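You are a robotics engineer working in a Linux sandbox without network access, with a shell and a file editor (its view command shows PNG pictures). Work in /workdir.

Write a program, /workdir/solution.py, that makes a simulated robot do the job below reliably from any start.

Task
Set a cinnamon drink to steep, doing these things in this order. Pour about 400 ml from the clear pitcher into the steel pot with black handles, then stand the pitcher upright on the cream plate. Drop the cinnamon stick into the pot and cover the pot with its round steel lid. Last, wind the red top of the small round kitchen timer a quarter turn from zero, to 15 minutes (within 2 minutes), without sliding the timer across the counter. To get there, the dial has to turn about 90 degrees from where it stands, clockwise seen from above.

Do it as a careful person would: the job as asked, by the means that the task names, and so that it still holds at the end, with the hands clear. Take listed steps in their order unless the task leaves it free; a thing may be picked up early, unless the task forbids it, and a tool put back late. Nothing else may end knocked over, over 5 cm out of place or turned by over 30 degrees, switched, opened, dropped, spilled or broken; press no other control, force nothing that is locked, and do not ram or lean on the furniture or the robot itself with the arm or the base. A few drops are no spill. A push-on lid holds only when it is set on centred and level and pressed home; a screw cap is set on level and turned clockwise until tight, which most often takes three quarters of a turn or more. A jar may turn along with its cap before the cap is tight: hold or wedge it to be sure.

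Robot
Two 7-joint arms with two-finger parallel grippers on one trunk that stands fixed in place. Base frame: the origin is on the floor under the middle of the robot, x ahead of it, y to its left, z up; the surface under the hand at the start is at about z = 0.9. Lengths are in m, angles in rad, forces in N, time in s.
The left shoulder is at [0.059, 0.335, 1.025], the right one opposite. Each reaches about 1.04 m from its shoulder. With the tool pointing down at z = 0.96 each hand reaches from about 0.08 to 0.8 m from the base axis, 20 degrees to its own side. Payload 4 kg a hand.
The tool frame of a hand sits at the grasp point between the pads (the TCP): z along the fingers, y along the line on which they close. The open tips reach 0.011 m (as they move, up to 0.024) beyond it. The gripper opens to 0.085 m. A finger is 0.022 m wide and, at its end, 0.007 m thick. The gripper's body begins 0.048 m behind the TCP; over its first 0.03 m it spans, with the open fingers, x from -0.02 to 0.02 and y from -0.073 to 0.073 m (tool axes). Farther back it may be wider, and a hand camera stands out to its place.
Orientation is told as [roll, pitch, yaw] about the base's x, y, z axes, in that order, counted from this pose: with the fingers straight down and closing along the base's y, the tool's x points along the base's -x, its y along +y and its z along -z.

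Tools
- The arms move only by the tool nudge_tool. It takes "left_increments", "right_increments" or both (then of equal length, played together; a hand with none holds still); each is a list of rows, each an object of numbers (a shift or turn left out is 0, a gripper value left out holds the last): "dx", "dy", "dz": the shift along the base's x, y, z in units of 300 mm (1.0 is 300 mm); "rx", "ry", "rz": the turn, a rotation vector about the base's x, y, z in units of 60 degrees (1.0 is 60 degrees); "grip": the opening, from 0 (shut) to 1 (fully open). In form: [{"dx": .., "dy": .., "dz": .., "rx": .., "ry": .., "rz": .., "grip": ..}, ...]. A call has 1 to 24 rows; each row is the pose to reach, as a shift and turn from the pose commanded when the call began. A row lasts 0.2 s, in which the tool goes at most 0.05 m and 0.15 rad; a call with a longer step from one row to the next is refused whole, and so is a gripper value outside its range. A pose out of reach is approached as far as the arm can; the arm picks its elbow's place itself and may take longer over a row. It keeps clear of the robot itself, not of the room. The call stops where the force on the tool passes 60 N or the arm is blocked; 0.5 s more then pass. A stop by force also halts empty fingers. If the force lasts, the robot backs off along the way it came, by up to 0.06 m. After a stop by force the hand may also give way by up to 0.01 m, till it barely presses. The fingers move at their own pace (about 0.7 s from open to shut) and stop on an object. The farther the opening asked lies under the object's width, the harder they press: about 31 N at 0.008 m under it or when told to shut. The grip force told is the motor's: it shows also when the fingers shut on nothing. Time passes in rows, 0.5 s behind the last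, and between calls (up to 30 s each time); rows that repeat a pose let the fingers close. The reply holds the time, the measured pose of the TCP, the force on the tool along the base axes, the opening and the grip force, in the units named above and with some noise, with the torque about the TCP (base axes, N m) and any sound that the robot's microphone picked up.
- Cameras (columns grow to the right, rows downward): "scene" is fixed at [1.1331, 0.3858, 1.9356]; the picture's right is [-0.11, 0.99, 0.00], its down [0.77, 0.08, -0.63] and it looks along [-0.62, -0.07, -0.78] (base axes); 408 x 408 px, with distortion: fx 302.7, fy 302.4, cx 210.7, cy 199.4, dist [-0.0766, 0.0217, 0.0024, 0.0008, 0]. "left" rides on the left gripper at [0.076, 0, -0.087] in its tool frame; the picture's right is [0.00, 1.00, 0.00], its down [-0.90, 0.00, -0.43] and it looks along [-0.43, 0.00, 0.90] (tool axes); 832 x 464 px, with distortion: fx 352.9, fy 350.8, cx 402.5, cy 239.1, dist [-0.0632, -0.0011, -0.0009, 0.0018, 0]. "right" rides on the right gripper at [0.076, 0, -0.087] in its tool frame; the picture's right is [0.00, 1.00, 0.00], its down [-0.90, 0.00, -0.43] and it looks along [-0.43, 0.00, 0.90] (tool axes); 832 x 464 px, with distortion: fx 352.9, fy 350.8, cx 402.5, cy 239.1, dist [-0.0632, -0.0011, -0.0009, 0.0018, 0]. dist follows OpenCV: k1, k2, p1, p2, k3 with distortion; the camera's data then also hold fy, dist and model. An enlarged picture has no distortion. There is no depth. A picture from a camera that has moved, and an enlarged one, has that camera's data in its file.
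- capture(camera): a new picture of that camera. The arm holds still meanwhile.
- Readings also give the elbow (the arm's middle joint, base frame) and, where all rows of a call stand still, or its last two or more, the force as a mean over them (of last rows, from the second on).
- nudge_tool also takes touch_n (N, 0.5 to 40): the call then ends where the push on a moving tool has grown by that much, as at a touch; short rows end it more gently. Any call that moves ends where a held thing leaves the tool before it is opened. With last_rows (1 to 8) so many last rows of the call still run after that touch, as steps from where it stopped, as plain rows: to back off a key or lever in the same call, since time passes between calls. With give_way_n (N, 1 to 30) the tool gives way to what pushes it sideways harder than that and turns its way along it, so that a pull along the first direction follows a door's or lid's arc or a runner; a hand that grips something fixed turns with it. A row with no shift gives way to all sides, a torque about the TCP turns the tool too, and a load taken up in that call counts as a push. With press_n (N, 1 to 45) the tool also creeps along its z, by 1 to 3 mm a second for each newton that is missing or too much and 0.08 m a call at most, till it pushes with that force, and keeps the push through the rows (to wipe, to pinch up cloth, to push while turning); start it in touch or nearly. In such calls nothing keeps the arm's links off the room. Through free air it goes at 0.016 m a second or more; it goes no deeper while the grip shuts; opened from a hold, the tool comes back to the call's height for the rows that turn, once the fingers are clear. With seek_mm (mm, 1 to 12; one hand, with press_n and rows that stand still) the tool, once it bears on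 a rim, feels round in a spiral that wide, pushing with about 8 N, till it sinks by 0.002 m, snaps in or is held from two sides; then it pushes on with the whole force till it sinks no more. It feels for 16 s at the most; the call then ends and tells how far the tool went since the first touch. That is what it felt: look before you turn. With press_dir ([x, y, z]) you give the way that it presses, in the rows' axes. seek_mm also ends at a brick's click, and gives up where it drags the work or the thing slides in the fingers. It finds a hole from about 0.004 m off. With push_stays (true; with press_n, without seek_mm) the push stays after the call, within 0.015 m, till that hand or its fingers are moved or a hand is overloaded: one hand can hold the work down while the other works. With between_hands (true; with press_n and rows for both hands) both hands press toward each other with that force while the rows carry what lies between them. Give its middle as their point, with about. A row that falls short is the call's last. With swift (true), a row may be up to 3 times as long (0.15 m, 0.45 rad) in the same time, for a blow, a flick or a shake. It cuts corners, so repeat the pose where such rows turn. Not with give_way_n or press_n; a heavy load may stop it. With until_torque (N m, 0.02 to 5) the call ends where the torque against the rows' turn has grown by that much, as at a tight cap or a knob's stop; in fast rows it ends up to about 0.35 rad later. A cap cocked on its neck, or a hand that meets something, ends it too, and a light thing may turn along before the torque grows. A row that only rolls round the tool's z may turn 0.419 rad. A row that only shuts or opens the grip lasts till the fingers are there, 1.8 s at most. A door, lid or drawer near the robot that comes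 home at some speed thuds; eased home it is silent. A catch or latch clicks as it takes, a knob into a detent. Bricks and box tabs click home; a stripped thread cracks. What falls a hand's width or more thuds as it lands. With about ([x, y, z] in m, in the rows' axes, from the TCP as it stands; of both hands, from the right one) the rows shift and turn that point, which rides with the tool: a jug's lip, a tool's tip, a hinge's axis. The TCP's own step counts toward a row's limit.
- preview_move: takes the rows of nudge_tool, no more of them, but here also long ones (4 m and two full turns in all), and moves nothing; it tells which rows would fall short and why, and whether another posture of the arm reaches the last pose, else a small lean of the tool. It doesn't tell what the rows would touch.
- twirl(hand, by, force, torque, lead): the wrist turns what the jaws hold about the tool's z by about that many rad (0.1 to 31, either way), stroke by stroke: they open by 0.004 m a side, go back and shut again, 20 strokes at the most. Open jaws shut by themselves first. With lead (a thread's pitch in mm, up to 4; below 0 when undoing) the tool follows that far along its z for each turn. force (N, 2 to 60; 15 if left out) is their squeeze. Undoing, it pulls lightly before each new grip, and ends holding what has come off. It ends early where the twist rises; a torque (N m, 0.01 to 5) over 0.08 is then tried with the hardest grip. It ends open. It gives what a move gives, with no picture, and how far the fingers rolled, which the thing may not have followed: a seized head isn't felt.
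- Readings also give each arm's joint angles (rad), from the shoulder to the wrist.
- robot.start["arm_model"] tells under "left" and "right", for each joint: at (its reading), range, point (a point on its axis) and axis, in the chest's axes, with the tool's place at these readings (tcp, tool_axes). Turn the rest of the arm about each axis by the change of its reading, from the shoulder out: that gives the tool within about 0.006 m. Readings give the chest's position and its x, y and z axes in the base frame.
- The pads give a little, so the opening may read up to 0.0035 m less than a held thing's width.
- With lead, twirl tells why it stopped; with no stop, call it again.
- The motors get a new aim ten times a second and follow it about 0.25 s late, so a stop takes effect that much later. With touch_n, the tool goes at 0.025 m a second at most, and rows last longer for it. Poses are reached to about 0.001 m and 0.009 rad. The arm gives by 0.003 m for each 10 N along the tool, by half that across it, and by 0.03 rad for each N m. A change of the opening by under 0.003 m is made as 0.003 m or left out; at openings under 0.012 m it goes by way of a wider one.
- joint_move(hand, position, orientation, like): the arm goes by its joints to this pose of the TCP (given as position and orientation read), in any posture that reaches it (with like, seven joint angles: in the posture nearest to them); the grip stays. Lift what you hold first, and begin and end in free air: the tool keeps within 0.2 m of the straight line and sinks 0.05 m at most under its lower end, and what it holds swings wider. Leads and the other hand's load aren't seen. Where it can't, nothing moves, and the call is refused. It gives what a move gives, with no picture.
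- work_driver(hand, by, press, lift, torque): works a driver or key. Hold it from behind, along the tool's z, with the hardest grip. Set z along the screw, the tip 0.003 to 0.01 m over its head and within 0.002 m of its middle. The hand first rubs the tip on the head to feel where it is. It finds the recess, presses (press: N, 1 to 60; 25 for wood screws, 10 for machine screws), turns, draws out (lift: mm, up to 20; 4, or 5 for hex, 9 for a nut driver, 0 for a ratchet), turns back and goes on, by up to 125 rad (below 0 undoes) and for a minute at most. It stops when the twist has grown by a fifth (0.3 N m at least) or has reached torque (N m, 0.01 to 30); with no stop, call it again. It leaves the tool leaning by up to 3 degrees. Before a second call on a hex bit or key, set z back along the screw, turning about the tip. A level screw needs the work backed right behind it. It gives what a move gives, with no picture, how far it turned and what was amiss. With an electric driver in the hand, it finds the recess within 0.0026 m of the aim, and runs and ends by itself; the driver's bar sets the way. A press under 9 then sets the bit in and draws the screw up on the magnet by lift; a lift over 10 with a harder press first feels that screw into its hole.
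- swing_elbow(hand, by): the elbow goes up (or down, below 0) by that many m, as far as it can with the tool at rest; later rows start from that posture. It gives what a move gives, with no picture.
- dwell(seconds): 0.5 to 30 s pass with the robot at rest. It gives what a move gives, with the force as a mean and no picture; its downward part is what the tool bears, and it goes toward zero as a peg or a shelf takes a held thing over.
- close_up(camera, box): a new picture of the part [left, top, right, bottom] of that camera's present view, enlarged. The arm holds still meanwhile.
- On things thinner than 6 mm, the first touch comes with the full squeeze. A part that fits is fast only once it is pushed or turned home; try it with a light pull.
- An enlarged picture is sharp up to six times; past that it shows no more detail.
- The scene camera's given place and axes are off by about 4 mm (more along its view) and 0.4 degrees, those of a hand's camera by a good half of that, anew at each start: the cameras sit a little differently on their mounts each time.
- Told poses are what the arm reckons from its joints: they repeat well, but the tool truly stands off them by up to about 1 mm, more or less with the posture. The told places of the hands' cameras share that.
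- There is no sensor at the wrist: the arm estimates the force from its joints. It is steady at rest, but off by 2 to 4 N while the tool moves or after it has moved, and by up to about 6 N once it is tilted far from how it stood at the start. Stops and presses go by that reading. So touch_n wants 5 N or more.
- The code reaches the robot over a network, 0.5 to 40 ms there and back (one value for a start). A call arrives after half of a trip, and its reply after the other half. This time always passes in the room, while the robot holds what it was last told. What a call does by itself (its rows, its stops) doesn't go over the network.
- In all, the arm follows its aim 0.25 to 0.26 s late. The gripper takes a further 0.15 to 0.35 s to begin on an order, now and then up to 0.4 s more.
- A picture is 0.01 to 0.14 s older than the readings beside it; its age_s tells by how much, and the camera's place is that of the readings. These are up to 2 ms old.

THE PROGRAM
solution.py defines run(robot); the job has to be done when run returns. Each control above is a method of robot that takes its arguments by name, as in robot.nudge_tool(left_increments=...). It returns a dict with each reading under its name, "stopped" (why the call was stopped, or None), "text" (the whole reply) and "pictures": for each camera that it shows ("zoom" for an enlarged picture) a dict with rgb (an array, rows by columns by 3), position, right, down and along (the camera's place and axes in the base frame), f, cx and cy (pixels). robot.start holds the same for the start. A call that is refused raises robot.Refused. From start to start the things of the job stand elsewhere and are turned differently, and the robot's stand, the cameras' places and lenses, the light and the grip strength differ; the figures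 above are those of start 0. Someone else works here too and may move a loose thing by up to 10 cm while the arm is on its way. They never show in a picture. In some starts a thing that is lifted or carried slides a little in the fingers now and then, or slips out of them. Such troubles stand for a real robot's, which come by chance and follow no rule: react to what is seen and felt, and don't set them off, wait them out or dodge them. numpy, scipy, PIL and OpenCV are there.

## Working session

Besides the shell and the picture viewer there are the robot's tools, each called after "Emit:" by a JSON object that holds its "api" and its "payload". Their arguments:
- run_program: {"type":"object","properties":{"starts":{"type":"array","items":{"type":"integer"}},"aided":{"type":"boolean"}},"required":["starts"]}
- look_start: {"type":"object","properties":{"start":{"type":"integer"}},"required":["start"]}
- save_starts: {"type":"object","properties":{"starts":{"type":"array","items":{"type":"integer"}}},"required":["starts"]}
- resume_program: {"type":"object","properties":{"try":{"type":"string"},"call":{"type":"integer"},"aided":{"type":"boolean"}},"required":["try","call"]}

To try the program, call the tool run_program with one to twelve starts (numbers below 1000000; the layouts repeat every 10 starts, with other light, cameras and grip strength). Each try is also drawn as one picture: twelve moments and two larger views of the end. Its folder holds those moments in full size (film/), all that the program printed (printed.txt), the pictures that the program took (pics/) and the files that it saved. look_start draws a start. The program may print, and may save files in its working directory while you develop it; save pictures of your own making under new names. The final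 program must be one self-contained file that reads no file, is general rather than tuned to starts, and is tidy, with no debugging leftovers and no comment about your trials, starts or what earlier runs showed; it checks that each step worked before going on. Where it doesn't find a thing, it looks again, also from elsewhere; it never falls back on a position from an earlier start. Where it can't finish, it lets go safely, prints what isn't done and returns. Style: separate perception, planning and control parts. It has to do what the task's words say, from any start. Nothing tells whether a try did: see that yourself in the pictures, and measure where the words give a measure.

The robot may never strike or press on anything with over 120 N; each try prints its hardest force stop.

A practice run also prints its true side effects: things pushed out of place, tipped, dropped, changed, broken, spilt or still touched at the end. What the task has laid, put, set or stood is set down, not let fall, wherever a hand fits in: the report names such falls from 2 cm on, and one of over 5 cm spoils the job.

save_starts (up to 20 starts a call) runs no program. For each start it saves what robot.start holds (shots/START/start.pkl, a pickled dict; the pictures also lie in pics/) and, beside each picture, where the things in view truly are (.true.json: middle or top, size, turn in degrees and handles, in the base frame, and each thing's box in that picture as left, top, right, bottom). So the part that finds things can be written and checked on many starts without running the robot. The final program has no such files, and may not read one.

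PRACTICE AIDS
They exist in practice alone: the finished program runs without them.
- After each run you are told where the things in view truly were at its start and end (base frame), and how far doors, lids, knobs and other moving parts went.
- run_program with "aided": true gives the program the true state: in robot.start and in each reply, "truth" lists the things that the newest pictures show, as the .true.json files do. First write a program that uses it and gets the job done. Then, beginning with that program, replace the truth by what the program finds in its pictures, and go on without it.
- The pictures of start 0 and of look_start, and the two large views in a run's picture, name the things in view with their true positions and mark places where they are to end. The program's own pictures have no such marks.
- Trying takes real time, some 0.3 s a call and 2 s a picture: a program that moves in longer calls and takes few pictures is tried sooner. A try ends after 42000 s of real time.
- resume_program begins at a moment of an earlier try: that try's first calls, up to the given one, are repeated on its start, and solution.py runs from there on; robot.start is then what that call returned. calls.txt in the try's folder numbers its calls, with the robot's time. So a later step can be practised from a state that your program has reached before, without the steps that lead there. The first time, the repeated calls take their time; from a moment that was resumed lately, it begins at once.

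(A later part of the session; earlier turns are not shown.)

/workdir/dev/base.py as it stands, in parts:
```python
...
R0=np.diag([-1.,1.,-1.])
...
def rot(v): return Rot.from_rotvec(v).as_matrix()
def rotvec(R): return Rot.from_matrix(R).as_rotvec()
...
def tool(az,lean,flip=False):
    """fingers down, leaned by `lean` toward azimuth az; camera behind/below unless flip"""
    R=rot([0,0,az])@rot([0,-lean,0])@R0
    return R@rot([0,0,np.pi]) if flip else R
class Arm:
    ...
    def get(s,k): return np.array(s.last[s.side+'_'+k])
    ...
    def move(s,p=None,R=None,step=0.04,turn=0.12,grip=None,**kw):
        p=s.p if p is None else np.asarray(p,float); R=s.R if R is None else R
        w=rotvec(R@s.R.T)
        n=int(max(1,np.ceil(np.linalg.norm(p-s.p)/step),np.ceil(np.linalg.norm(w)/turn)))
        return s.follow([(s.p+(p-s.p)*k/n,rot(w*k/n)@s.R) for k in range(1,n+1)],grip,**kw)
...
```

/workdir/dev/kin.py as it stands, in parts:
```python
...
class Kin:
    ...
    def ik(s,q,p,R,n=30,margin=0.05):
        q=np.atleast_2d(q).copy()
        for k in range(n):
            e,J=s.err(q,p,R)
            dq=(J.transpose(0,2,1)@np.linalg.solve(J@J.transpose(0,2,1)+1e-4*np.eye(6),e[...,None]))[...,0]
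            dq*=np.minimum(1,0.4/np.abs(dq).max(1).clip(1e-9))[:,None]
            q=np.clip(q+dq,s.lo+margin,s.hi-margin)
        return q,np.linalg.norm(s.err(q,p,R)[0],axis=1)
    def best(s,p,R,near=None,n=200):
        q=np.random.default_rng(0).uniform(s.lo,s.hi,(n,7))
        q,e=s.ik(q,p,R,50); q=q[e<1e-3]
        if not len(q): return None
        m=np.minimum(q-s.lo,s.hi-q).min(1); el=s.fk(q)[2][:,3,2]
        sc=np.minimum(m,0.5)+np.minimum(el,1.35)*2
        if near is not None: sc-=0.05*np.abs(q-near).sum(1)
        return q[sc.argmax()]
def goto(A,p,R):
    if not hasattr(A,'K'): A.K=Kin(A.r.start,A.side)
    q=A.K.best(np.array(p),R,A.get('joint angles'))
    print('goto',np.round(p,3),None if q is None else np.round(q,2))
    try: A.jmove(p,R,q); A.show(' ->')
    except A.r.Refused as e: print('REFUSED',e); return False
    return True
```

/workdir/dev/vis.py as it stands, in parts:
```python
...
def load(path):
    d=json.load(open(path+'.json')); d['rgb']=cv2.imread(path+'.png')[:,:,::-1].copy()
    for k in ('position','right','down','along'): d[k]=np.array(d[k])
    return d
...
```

View /workdir/dev/o.png

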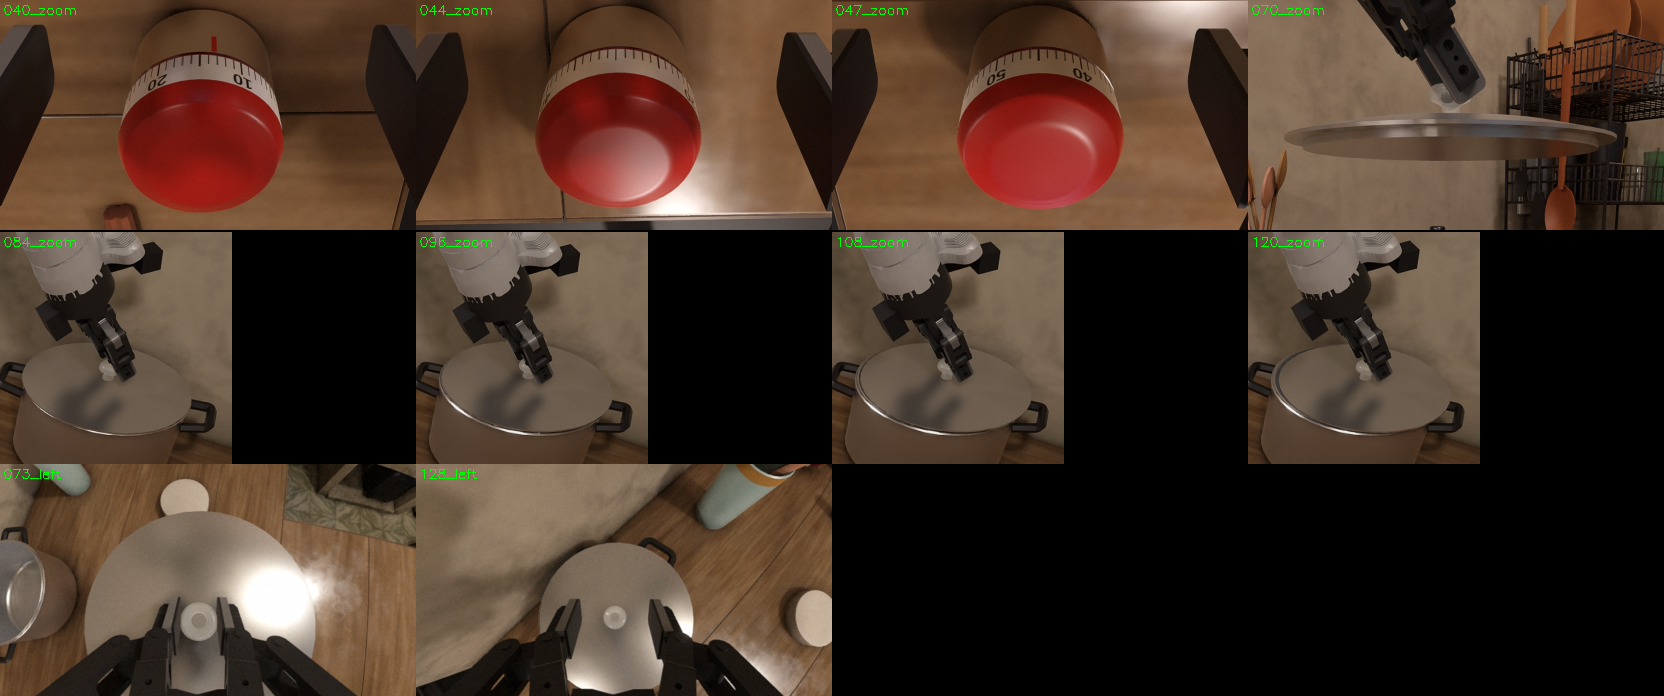

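```bash
cd /workdir
cat > dev/e1.py <<'E'
def run(robot):
    rng=np.random.default_rng(1); log=[]
    L=Arm(robot,'left'); Q=Arm(robot,'right')
    goto(Q,[0.25,-0.5,1.25],tool(-0.5,0,True))
    goto(L,[0.4,0.4,1.25],tool(0,0,True))
    K=L.K; sh=np.array([0.06,0.335,0])
    for i in range(200):
        if len(log)>=45: break
        a=rng.uniform(-0.8,0.7); r=rng.uniform(0.3,0.65)
        p=sh+[r*np.cos(a),r*np.sin(a),rng.uniform(1.17,1.3)]
        R=tool(a+rng.uniform(-0.9,0.9),rng.uniform(0,1.2),True)@rot([0,0,rng.uniform(-1.5,1.5)])
        if K.best(p,R) is None or p[1]>0.7: continue
        q0=L.get('joint angles'); p0,R0_=L.p.copy(),L.R.copy()
        w=rotvec(R@L.R.T); n=int(max(1,np.ceil(np.linalg.norm(p-L.p)/0.04),np.ceil(np.linalg.norm(w)/0.12)))
        if n>24: continue
        d=(p-L.p)/0.3; ww=w/np.radians(60)
        pv=robot.preview_move(left_increments=[dict(dx=d[0],dy=d[1],dz=d[2],rx=ww[0],ry=ww[1],rz=ww[2])])['text']
        t0=L.last['clock']
        L.move(p,R)
        log.append(dict(q0=q0,p0=p0,R0=R0_,p=p,R=R,n=n,q1=L.get('joint angles'),pv=pv,text=L.last['text'],dt=L.last['clock']-t0))
    pickle.dump(log,open('log.pkl','wb'))
E
cat dev/base.py dev/kin.py dev/e1.py > solution.py
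cat > dev/t.py <<'E'
exec(open('dev/base.py').read()); exec(open('dev/kin.py').read())
import glob
np.set_printoptions(precision=2,suppress=True,linewidth=200)
K=Kin(pickle.load(open('shots/6/start.pkl','rb')),'left')
log=pickle.load(open(sorted(glob.glob('runs/*/log.pkl'))[-1],'rb'))
for g in log:
    q=g['q0'][None]; w=rotvec(g['R']@g['R0'].T); n=g['n']*2
    for k in range(1,n+1): q,e=K.ik(q,g['p0']+(g['p']-g['p0'])*k/n,rot(w*k/n)@g['R0'],3,0.0)
    print(g['n'],round(g['dt'],1),g['q1'],np.round(np.abs(q[0]-g['q1']).max(),2),round(e[0],3),'SHORT' if 'out of reach' in g['text'] else '',g['pv'][:110] if 'short' in g['pv'] else '')
print(log[0]['pv'])
E
```

```text
(no output)
```

Emit:
{"api": "run_program", "payload": {"starts": [6], "aided": true}}

```text
start 6: the program ran to its end; ended at 150 s after 92 calls; force stops 0; side effects: none; picture: runs/012_start6/film.png
truly, at the start (base frame, m): plastic pitcher middle [0.349, 0.115, 1.0], turned -2.0 degrees; steel pot middle [0.547, 0.451, 0.954], turned 98.0 degrees; plastic plate middle [0.58, 0.152, 0.909], turned 100.0 degrees; cinnamon stick middle [0.29, -0.01, 0.905], turned 156.0 degrees; steel pot lid middle [0.666, -0.17, 0.919], turned 2.0 degrees; dial middle [0.323, -0.162, 0.948], turned to 0.0 degrees (shut 0.0, open 355.0); kitchen timer middle [0.323, -0.162, 0.917], turned -52.0 degrees
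truly, at the end (base frame, m): plastic pitcher middle [0.349, 0.115, 1.0], turned -2.0 degrees; steel pot middle [0.547, 0.451, 0.954], turned 98.0 degrees; plastic plate middle [0.58, 0.152, 0.909], turned 100.0 degrees; cinnamon stick middle [0.29, -0.01, 0.905], turned 156.0 degrees; steel pot lid middle [0.666, -0.17, 0.919], turned 2.0 degrees; dial middle [0.323, -0.162, 0.948], turned to 0.0 degrees (shut 0.0, open 355.0); kitchen timer middle [0.323, -0.162, 0.917], turned -52.0 degrees; pitcher lid middle [0.82, 0.29, 0.912], turned -90.0 degrees; plastic spoon middle [0.838, 0.775, 1.038], turned -77.0 degrees; wooden spoon middle [0.851, 0.77, 1.051], turned -60.0 degrees
truly, parts that move: dial turns from 0 (shut) to 355 (open) degrees: 0 at the start, 0 to 0 on the way, 0 at the end
goto [ 0.25 -0.5   1.25] [-0.38 -0.1   0.3   1.29  0.03  1.95  0.19]
 -> t 7.2 p [ 0.2499 -0.4998  1.2504] dp [-0.1  0.2  0.4] dR [-0.16 -0.05 -0.03] F [ 1.8 -0.6 -0.5] T [0.04 0.11 0.  ] op 0.0853 gf 0.1 q [-0.29  -0.108  0.367  1.293  0.044  1.948  0.169] stop None
goto [0.4  0.4  1.25] [ 0.54  0.17  0.98  1.08 -0.15  1.97  0.38]
 -> t 15.4 p [0.3998 0.399  1.2499] dp [-0.2 -1.  -0.1] dR [-0.17  0.11  0.02] F [ 2.3 -0.8  0.1] T [-0.01  0.2   0.06] op 0.0853 gf 0.0 q [ 0.515  0.161  0.946  1.077 -0.145  1.969  0.37 ] stop None
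SHORT
SHORT
SHORT
SHORT
SHORT
SHORT
SHORT
SHORT
```

```bash
cd /workdir; python3 dev/t.py
```

```text
9 2.5 [ 0.39  0.76  1.03  0.46 -0.5   1.79 -0.86] 0.03 0.0  
13 3.5 [ 1.02 -0.63  1.24  1.57 -0.01  1.08  0.91] 0.02 0.0  
10 3.3 [ 0.55  0.71  1.16  0.46 -0.87  2.02  0.03] 0.01 0.0  
19 4.4 [ 1.69 -0.39  0.87  1.46  0.23  1.35  1.59] 0.04 0.0  
14 3.5 [ 2.18 -0.72  1.88  0.4   0.87  2.05  1.62] 0.04 0.0  
9 2.9 [ 0.89 -0.32  0.19  1.71  0.74  1.44  0.09] 0.04 0.0  
16 3.8 [ 2.42 -0.6   1.34  1.45  0.18  1.15  1.66] 0.01 0.0  
16 3.8 [ 0.87 -0.31  0.59  1.48  0.38  1.32  0.43] 0.01 0.0  
9 2.4 [ 0.24 -0.44 -0.66  1.82  0.68  1.16 -1.26] 0.08 0.0  
5 1.6 [ 0.29 -0.61 -0.36  1.98  0.45  0.95 -1.45] 0.01 0.0  
18 4.3 [ 1.5  -1.1   0.66  1.45  0.98  1.62  1.26] 0.01 0.0  
20 4.7 [ 1.58 -0.76  1.3   1.35  0.81  0.99 -0.89] 0.01 0.0  
8 2.2 [ 1.19 -0.64  0.72  1.37  0.56  1.76 -0.63] 0.01 0.0  
7 2.0 [ 1.71 -0.72  0.96  1.35  0.63  1.83 -0.07] 0.01 0.0  
11 2.8 [ 1.73  0.02  0.88  1.58  0.51  0.95 -1.01] 0.01 0.0  
15 3.7 [ 1.52 -0.62  1.19  1.24  0.82  1.42 -1.16] 0.01 0.0  
17 4.0 [ 1.34 -0.79  0.95  1.38  0.76  1.83  0.78] 0.21 0.0  
10 2.6 [ 0.69 -0.61  0.43  1.93  0.57  1.03 -0.58] 0.01 0.0  
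7 3.2 [ 2.38 -0.55  1.85  0.87  0.61  1.5  -0.43] 0.2 0.0  
12 3.0 [ 2.03 -0.4   0.97  1.54  0.36  1.44  0.2 ] 0.01 0.0  
15 4.3 [ 1.87 -0.53  1.59  1.14  1.22  1.6   0.21] 0.02 0.0  
14 4.2 [ 2.01 -0.46  1.71  1.25  0.56  1.57 -1.48] 0.01 0.0  
5 1.6 [ 2.62 -0.41  1.98  1.25  0.91  1.36 -2.07] 0.01 0.0  
10 3.3 [ 1.76 -0.57  1.53  1.09  0.78  1.93 -0.45] 0.01 0.0  
16 3.8 [ 2.53 -0.2   1.54  1.46  0.61  1.46  0.36] 0.11 0.0  
9 3.1 [ 2.15 -0.69  1.34  1.06  0.89  1.63  1.16] 0.02 0.0  
11 3.5 [ 2.79 -0.57  1.73  1.07  0.65  1.14 -0.43] 0.01 0.0  
7 3.5 [ 0.1  -0.21 -0.06  2.25  0.86 -0.1  -1.49] 0.03 0.0  
14 3.7 [ 0.2   0.47  1.07  0.94 -0.43  1.92 -0.98] 0.02 0.0  
13 3.2 [ 0.81 -0.56  0.48  1.84  1.16  1.42 -0.79] 0.04 0.0  
12 4.0 [ 0.8   0.35  0.92  1.23 -0.46  1.28  0.35] 0.16 0.0  
8 2.3 [ 1.15 -0.54  0.4   1.96  0.16  0.73  0.36] 0.02 0.0  
15 4.4 [ 1.09 -0.31  1.52  1.58 -0.09  0.7  -0.24] 0.01 0.0  
17 4.0 [ 0.99  0.44  0.27  0.88  0.23  1.31 -0.25] 0.01 0.0  
13 3.1 [0.78 0.03 0.03 1.17 0.02 1.76 1.23] 0.03 0.0  
3 1.3 [ 0.84 -0.28  0.05  1.75  0.08  1.13  1.24] 0.06 0.0  
19 6.4 [-0.95  0.63 -1.67  1.4   1.6   1.97  3.06] 1.75 0.098 SHORT left hand would fall short: row 1 (row 1: joint 7 at its end (1 is at the shoulder); short by 0.081 m and 0.27
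22 0.7 [-0.96  0.64 -1.69  1.41  1.61  1.99  3.06] 1.12 0.468 SHORT left hand would fall short: row 1 (row 1: joint 7 at its end (1 is at the shoulder); short by 0.526 m and 2.60
14 0.9 [-0.97  0.67 -1.79  1.46  1.64  2.04  3.06] 0.82 0.134 SHORT left hand would fall short: row 1 (row 1: joint 6, 7 at its end (1 is at the shoulder); short by 0.389 m and 1
18 0.8 [-0.97  0.67 -1.8   1.46  1.64  2.03  3.06] 1.43 0.631 SHORT left hand would fall short: row 1 (row 1: joint 6, 7 at its end (1 is at the shoulder); short by 0.353 m and 2
12 1.1 [-0.97  0.65 -1.81  1.48  1.59  2.03  3.06] 0.89 0.113 SHORT left hand would fall short: row 1 (row 1: joint 6, 7 at its end (1 is at the shoulder); short by 0.437 m and 1
9 0.8 [-0.97  0.67 -1.84  1.5   1.6   2.05  3.06] 0.47 0.186 SHORT left hand would fall short: row 1 (row 1: joint 6, 7 at its end (1 is at the shoulder); short by 0.179 m and 1
13 1.7 [-0.97  0.64 -1.89  1.55  1.53  2.04  3.06] 0.98 0.128 SHORT left hand would fall short: row 1 (row 1: joint 6, 7 at its end (1 is at the shoulder); short by 0.444 m and 1
13 0.8 [-0.97  0.64 -1.89  1.56  1.53  2.04  3.06] 0.78 0.55 SHORT left hand would fall short: row 1 (row 1: joint 6, 7 at its end (1 is at the shoulder); short by 0.111 m and 1
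15 3.7 [-0.47  0.7  -0.91  0.51  0.57  2.    2.04] 0.15 0.0  
every row is in reach
```

```bash
cd /workdir; ls . dev runs
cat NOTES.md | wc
```

```text
.:
NOTES.md
dev
pics
runs
shots
solution.py
start0

dev:
base.py
e1.py
kin.py
list.py
m_left_a.png
m_left_b.png
m_right_a.png
m_right_b.png
m_scene_a.png
m_scene_b.png
mont.py
o.png
o2.png
t.py
tile.py
vis.py

runs:
002_start6
003_start6
004_start6
005_start6
006_start9
007_start9
008_start9
009_start9
010_start9
011_start9
012_start6
     21     539    3111
```

```bash
cd /workdir; ls; cat dev/base.py dev/kin.py dev/vis.py dev/tile.py; ls runs shots
```

```text
dev
pics
runs
shots
solution.py
start0
import numpy as np, cv2, pickle, time
from scipy.spatial.transform import Rotation as Rot
R0=np.diag([-1.,1.,-1.])
def unit(v): v=np.asarray(v,float); return v/np.linalg.norm(v)
def rot(v): return Rot.from_rotvec(v).as_matrix()
def rotvec(R): return Rot.from_matrix(R).as_rotvec()
def from_rpy(o): return Rot.from_euler('xyz',o).as_matrix()@R0
def to_rpy(R): return Rot.from_matrix(R@R0.T).as_euler('xyz')
def tool(az,lean,flip=False):
    """fingers down, leaned by `lean` toward azimuth az; camera behind/below unless flip"""
    R=rot([0,0,az])@rot([0,-lean,0])@R0
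    return R@rot([0,0,np.pi]) if flip else R
class Arm:
    def __init__(s,robot,side):
        s.r=robot; s.side=side; s.last=robot.start; s.sync()
    def sync(s):
        s.p,s.R=s.meas()
    def meas(s):
        return np.array(s.last[s.side+'_position']),from_rpy(s.last[s.side+'_orientation'])
    def get(s,k): return np.array(s.last[s.side+'_'+k])
    def show(s,tag=''):
        p,R=s.meas()
        print(tag,'t',s.last['clock'],'p',p,'dp',np.round((p-s.p)*1000,1),'dR',np.round(np.degrees(rotvec(R@s.R.T)),2),'F',s.get('contact_force'),'T',s.get('ft_torque'),'op',s.get('opening'),'gf',s.get('grip_force'),'q',s.get('joint angles'),'stop',s.last['stopped'])
    def follow(s,poses,grip=None,**kw):
        for k in range(0,len(poses),24):
            rows=[]
            for p,R in poses[k:k+24]:
                d=(p-s.p)/0.3; w=rotvec(R@s.R.T)/np.radians(60)
                row=dict(dx=d[0],dy=d[1],dz=d[2],rx=w[0],ry=w[1],rz=w[2])
                if grip is not None: row['grip']=grip
                rows.append({a:float(b) for a,b in row.items()})
            s.last=s.r.nudge_tool(**{s.side+'_increments':rows},**kw)
            s.p,s.R=p,R
            if s.last['stopped']:
                s.sync(); return s.last
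            if 'out of reach' in s.last['text']: print('SHORT'); s.sync()
        return s.last
    def move(s,p=None,R=None,step=0.04,turn=0.12,grip=None,**kw):
        p=s.p if p is None else np.asarray(p,float); R=s.R if R is None else R
        w=rotvec(R@s.R.T)
        n=int(max(1,np.ceil(np.linalg.norm(p-s.p)/step),np.ceil(np.linalg.norm(w)/turn)))
        return s.follow([(s.p+(p-s.p)*k/n,rot(w*k/n)@s.R) for k in range(1,n+1)],grip,**kw)
    def grip(s,g,n=1): return s.follow([(s.p,s.R)]*n,g)
    def jmove(s,p,R,like=None):
        kw={} if like is None else dict(like=[float(x) for x in like])
        s.last=s.r.joint_move(hand=s.side,position=[float(x) for x in p],orientation=[float(x) for x in to_rpy(R)],**kw)
        s.p,s.R=np.array(p,float),R
        if s.last['stopped']: print('STOP',s.last['text']); s.sync()
    def dwell(s,t): s.last=s.r.dwell(seconds=t); return s.last
CAM_AT=np.array([0.076,0,-0.087])
def cam_pose(eye,target,az=None):
    """tool pose that puts the hand camera at eye looking at target, picture upright (camera above the fingers)"""
    a=unit(np.array(target)-eye)
    r=unit(np.cross(a,[0,0,1.])) if az is None else np.array([np.sin(az),-np.cos(az),0])
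    d=np.cross(a,r)
    Ct=np.array([[0,1,0],[-.9015,0,-.4328],[-.4328,0,.9015]]).T
    R=np.array([r,d,a]).T@Ct.T
    R=Rot.from_matrix(R).as_matrix()
    return np.array(eye)-R@CAM_AT,R
def truth(rep,name):
    for t in rep['truth']:
        if t['name']==name: return t
def skew(a): return np.array([[0,-a[2],a[1]],[a[2],0,-a[0]],[-a[1],a[0],0.]])
class Kin:
    def __init__(s,start,side):
        m=start['arm_model'][side]; c=np.array(start['chest position']); A=np.array(start['chest axes']).T
        s.at=np.array(m['at']); s.lo,s.hi=np.array(m['range']).T
        s.pt=np.array(m['point'])@A.T+c; s.ax=np.array([unit(a) for a in np.array(m['axis'])@A.T])
        s.tcp=A@np.array(m['tcp'])+c; s.R=Rot.from_matrix(A@np.array(m['tool_axes']).T).as_matrix()
        s.K=np.array([skew(a) for a in s.ax]); s.K2=s.K@s.K
    def fk(s,q):
        q=np.atleast_2d(q); n=len(q); d=q-s.at
        R=np.tile(np.eye(3),(n,1,1)); t=np.zeros((n,3)); P=np.zeros((n,7,3)); A=np.zeros((n,7,3))
        for i in range(7):
            P[:,i]=R@s.pt[i]+t; A[:,i]=R@s.ax[i]
            E=np.eye(3)+np.sin(d[:,i])[:,None,None]*s.K[i]+(1-np.cos(d[:,i]))[:,None,None]*s.K2[i]
            R=R@E; t=P[:,i]-R@s.pt[i]
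        return R@s.tcp+t,R@s.R,P,A
    def err(s,q,p,R):
        tp,tR,P,A=s.fk(q)
        e=np.concatenate([p-tp,0.3*Rot.from_matrix(R@tR.transpose(0,2,1)).as_rotvec()],1)
        J=np.concatenate([np.cross(A,tp[:,None]-P),0.3*A],2).transpose(0,2,1)
        return e,J
    def ik(s,q,p,R,n=30,margin=0.05):
        q=np.atleast_2d(q).copy()
        for k in range(n):
            e,J=s.err(q,p,R)
            dq=(J.transpose(0,2,1)@np.linalg.solve(J@J.transpose(0,2,1)+1e-4*np.eye(6),e[...,None]))[...,0]
            dq*=np.minimum(1,0.4/np.abs(dq).max(1).clip(1e-9))[:,None]
            q=np.clip(q+dq,s.lo+margin,s.hi-margin)
        return q,np.linalg.norm(s.err(q,p,R)[0],axis=1)
    def best(s,p,R,near=None,n=200):
        q=np.random.default_rng(0).uniform(s.lo,s.hi,(n,7))
        q,e=s.ik(q,p,R,50); q=q[e<1e-3]
        if not len(q): return None
        m=np.minimum(q-s.lo,s.hi-q).min(1); el=s.fk(q)[2][:,3,2]
        sc=np.minimum(m,0.5)+np.minimum(el,1.35)*2
        if near is not None: sc-=0.05*np.abs(q-near).sum(1)
        return q[sc.argmax()]
def goto(A,p,R):
    if not hasattr(A,'K'): A.K=Kin(A.r.start,A.side)
    q=A.K.best(np.array(p),R,A.get('joint angles'))
    print('goto',np.round(p,3),None if q is None else np.round(q,2))
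    try: A.jmove(p,R,q); A.show(' ->')
    except A.r.Refused as e: print('REFUSED',e); return False
    return True
import numpy as np, cv2, json
def load(path):
    d=json.load(open(path+'.json')); d['rgb']=cv2.imread(path+'.png')[:,:,::-1].copy()
    for k in ('position','right','down','along'): d[k]=np.array(d[k])
    return d
def proj(c,P):
    Q=np.asarray(P,float)-c['position']
    z=Q@c['along']; x=Q@c['right']/z; y=Q@c['down']/z
    k1,k2,p1,p2,k3=c.get('dist',[0]*5)
    r2=x*x+y*y; g=1+k1*r2+k2*r2*r2+k3*r2**3
    xd=x*g+2*p1*x*y+p2*(r2+2*x*x); yd=y*g+p1*(r2+2*y*y)+2*p2*x*y
    return np.stack([c['cx']+c['f']*xd,c['cy']+c.get('fy',c['f'])*yd],-1)
def rect(c,o,u,v,ur,vr,s=4,grid=10):
    """u to the right, v up, ranges in mm, s px per mm"""
    U,V=np.meshgrid(np.arange(ur[0],ur[1],1/s),np.arange(vr[1],vr[0],-1/s))
    P=np.array(o)+U[...,None]/1000*np.array(u)+V[...,None]/1000*np.array(v)
    m=proj(c,P).astype(np.float32)
    im=cv2.remap(c['rgb'][:,:,::-1],m[...,0],m[...,1],cv2.INTER_CUBIC).copy()
    if grid:
      for a in range(int(np.ceil(ur[0]/grid))*grid,int(ur[1]),grid):
        for b in range(int(np.ceil(vr[0]/grid))*grid,int(vr[1]),grid):
            x,y=int((a-ur[0])*s),int((vr[1]-b)*s)
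            cv2.circle(im,(x,y),1,(0,255,0),-1)
        if a%(2*grid)==0: cv2.putText(im,str(a),(int((a-ur[0])*s)-8,12),0,0.35,(0,255,255),1)
      for b in range(int(np.ceil(vr[0]/grid))*grid,int(vr[1]),grid):
        if b%(2*grid)==0: cv2.putText(im,str(b),(0,int((vr[1]-b)*s)+4),0,0.35,(0,255,255),1)
    return im
import sys,cv2,numpy as np
# tile.py out cols width files...
out,cols,w=sys.argv[1],int(sys.argv[2]),int(sys.argv[3])
ims=[cv2.imread(f) for f in sys.argv[4:]]
h=max(int(m.shape[0]*w/m.shape[1]) for m in ims if m.shape[1]>m.shape[0]) if any(m.shape[1]>m.shape[0] for m in ims) else w
T=[]
for m,f in zip(ims,sys.argv[4:]):
    s=min(w/m.shape[1],h/m.shape[0]); m=cv2.resize(m,None,fx=s,fy=s,interpolation=cv2.INTER_AREA if s<1 else cv2.INTER_CUBIC)
    t=np.zeros((h,w,3),np.uint8); t[:m.shape[0],:m.shape[1]]=m[:h,:w]; cv2.putText(t,f.split('/')[-1][:-4],(3,14),0,0.45,(0,255,0),1); T.append(t)
while len(T)%cols: T.append(T[0]*0)
cv2.imwrite(out,np.vstack([np.hstack(T[k:k+cols]) for k in range(0,len(T),cols)]))
runs:
002_start6
003_start6
004_start6
005_start6
006_start9
007_start9
008_start9
009_start9
010_start9
011_start9
012_start6

shots:
0
1
10
11
12
14
15
16
17
18
19
2
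4
5
6
7
8
9
```

View /workdir/start0/pics/000_scene.png

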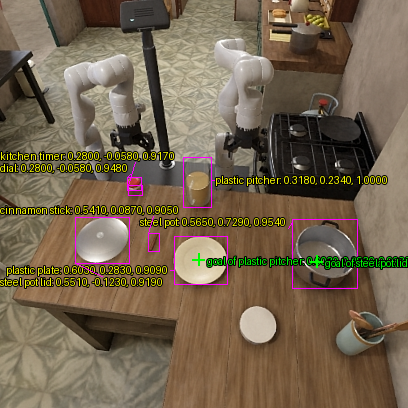

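View /workdir/start0/pics/000_left.png

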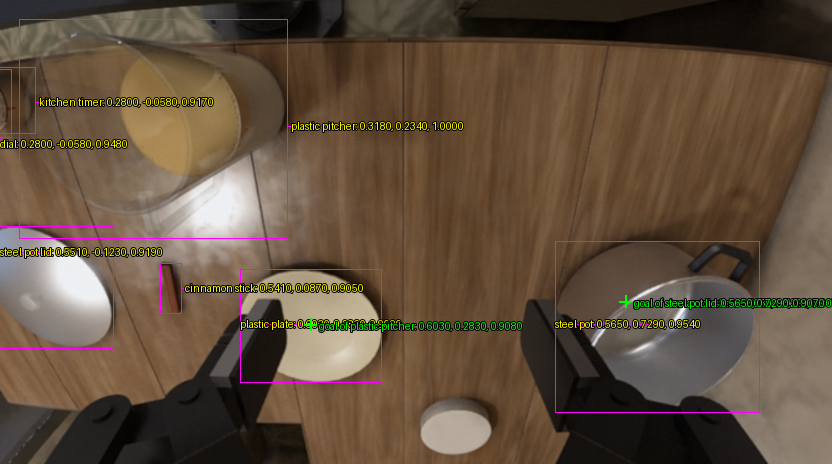

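```bash
cd /workdir; ls shots/0 shots/0/pics; cat dev/e1.py; cat shots/0/pics/000_scene.true.json | head -c 2500; python3 dev/tile.py pics/allscene.png 5 408 $(for s in 0 1 2 4 5 6 7 8 9 10 11 12 14 15 16; do echo shots/$s/pics/000_scene.png; done)
```

```text
shots/0:
pics
start.pkl

shots/0/pics:
000_left.json
000_left.png
000_left.true.json
000_right.json
000_right.png
000_right.true.json
000_scene.json
000_scene.png
000_scene.true.json
def run(robot):
    rng=np.random.default_rng(1); log=[]
    L=Arm(robot,'left'); Q=Arm(robot,'right')
    goto(Q,[0.25,-0.5,1.25],tool(-0.5,0,True))
    goto(L,[0.4,0.4,1.25],tool(0,0,True))
    K=L.K; sh=np.array([0.06,0.335,0])
    for i in range(200):
        if len(log)>=45: break
        a=rng.uniform(-0.8,0.7); r=rng.uniform(0.3,0.65)
        p=sh+[r*np.cos(a),r*np.sin(a),rng.uniform(1.17,1.3)]
        R=tool(a+rng.uniform(-0.9,0.9),rng.uniform(0,1.2),True)@rot([0,0,rng.uniform(-1.5,1.5)])
        if K.best(p,R) is None or p[1]>0.7: continue
        q0=L.get('joint angles'); p0,R0_=L.p.copy(),L.R.copy()
        w=rotvec(R@L.R.T); n=int(max(1,np.ceil(np.linalg.norm(p-L.p)/0.04),np.ceil(np.linalg.norm(w)/0.12)))
        if n>24: continue
        d=(p-L.p)/0.3; ww=w/np.radians(60)
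        pv=robot.preview_move(left_increments=[dict(dx=d[0],dy=d[1],dz=d[2],rx=ww[0],ry=ww[1],rz=ww[2])])['text']
        t0=L.last['clock']
        L.move(p,R)
        log.append(dict(q0=q0,p0=p0,R0=R0_,p=p,R=R,n=n,q1=L.get('joint angles'),pv=pv,text=L.last['text'],dt=L.last['clock']-t0))
    pickle.dump(log,open('log.pkl','wb'))
{"time_s": 0.0, "things": [{"name": "plastic pitcher", "centre": [0.318, 0.234, 1.0], "size": [0.147, 0.11, 0.2], "yaw": 180.0, "tilt": 0, "foot_top_z": [0.9, 1.1], "box": [183, 157, 211, 207]}, {"name": "steel pot", "centre": [0.565, 0.729, 0.954], "size": [0.286, 0.206, 0.108], "yaw": 164.0, "tilt": 0, "foot_top_z": [0.9, 1.008], "box": [292, 219, 357, 288]}, {"name": "plastic plate", "centre": [0.603, 0.283, 0.909], "size": [0.2, 0.2, 0.018], "yaw": -4.0, "tilt": 0, "foot_top_z": [0.9, 0.918], "box": [174, 236, 227, 284]}, {"name": "cinnamon stick", "centre": [0.541, 0.087, 0.905], "size": [0.08, 0.016, 0.01], "yaw": -7.0, "tilt": 0, "foot_top_z": [0.9, 0.91], "box": [148, 233, 159, 251]}, {"name": "steel pot lid", "centre": [0.551, -0.123, 0.919], "size": [0.212, 0.212, 0.039], "yaw": -175.0, "tilt": 0, "foot_top_z": [0.9, 0.939], "handles": [[0.551, -0.123, 0.935]], "box": [75, 217, 129, 263]}, {"name": "dial", "centre": [0.28, -0.058, 0.948], "moves": "turns", "axis": [0.0, 0.0, -1.0], "pivot": [0.28, -0.058, 0.939], "now": 0.0, "shut_open": [0.0, 355.0], "box": [127, 177, 141, 190]}, {"name": "kitchen timer", "centre": [0.28, -0.058, 0.917], "size": [0.062, 0.062, 0.034], "yaw": 164.0, "tilt": 0, "foot_top_z": [0.9, 0.934], "box": [128, 185, 142, 195]}]}
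```

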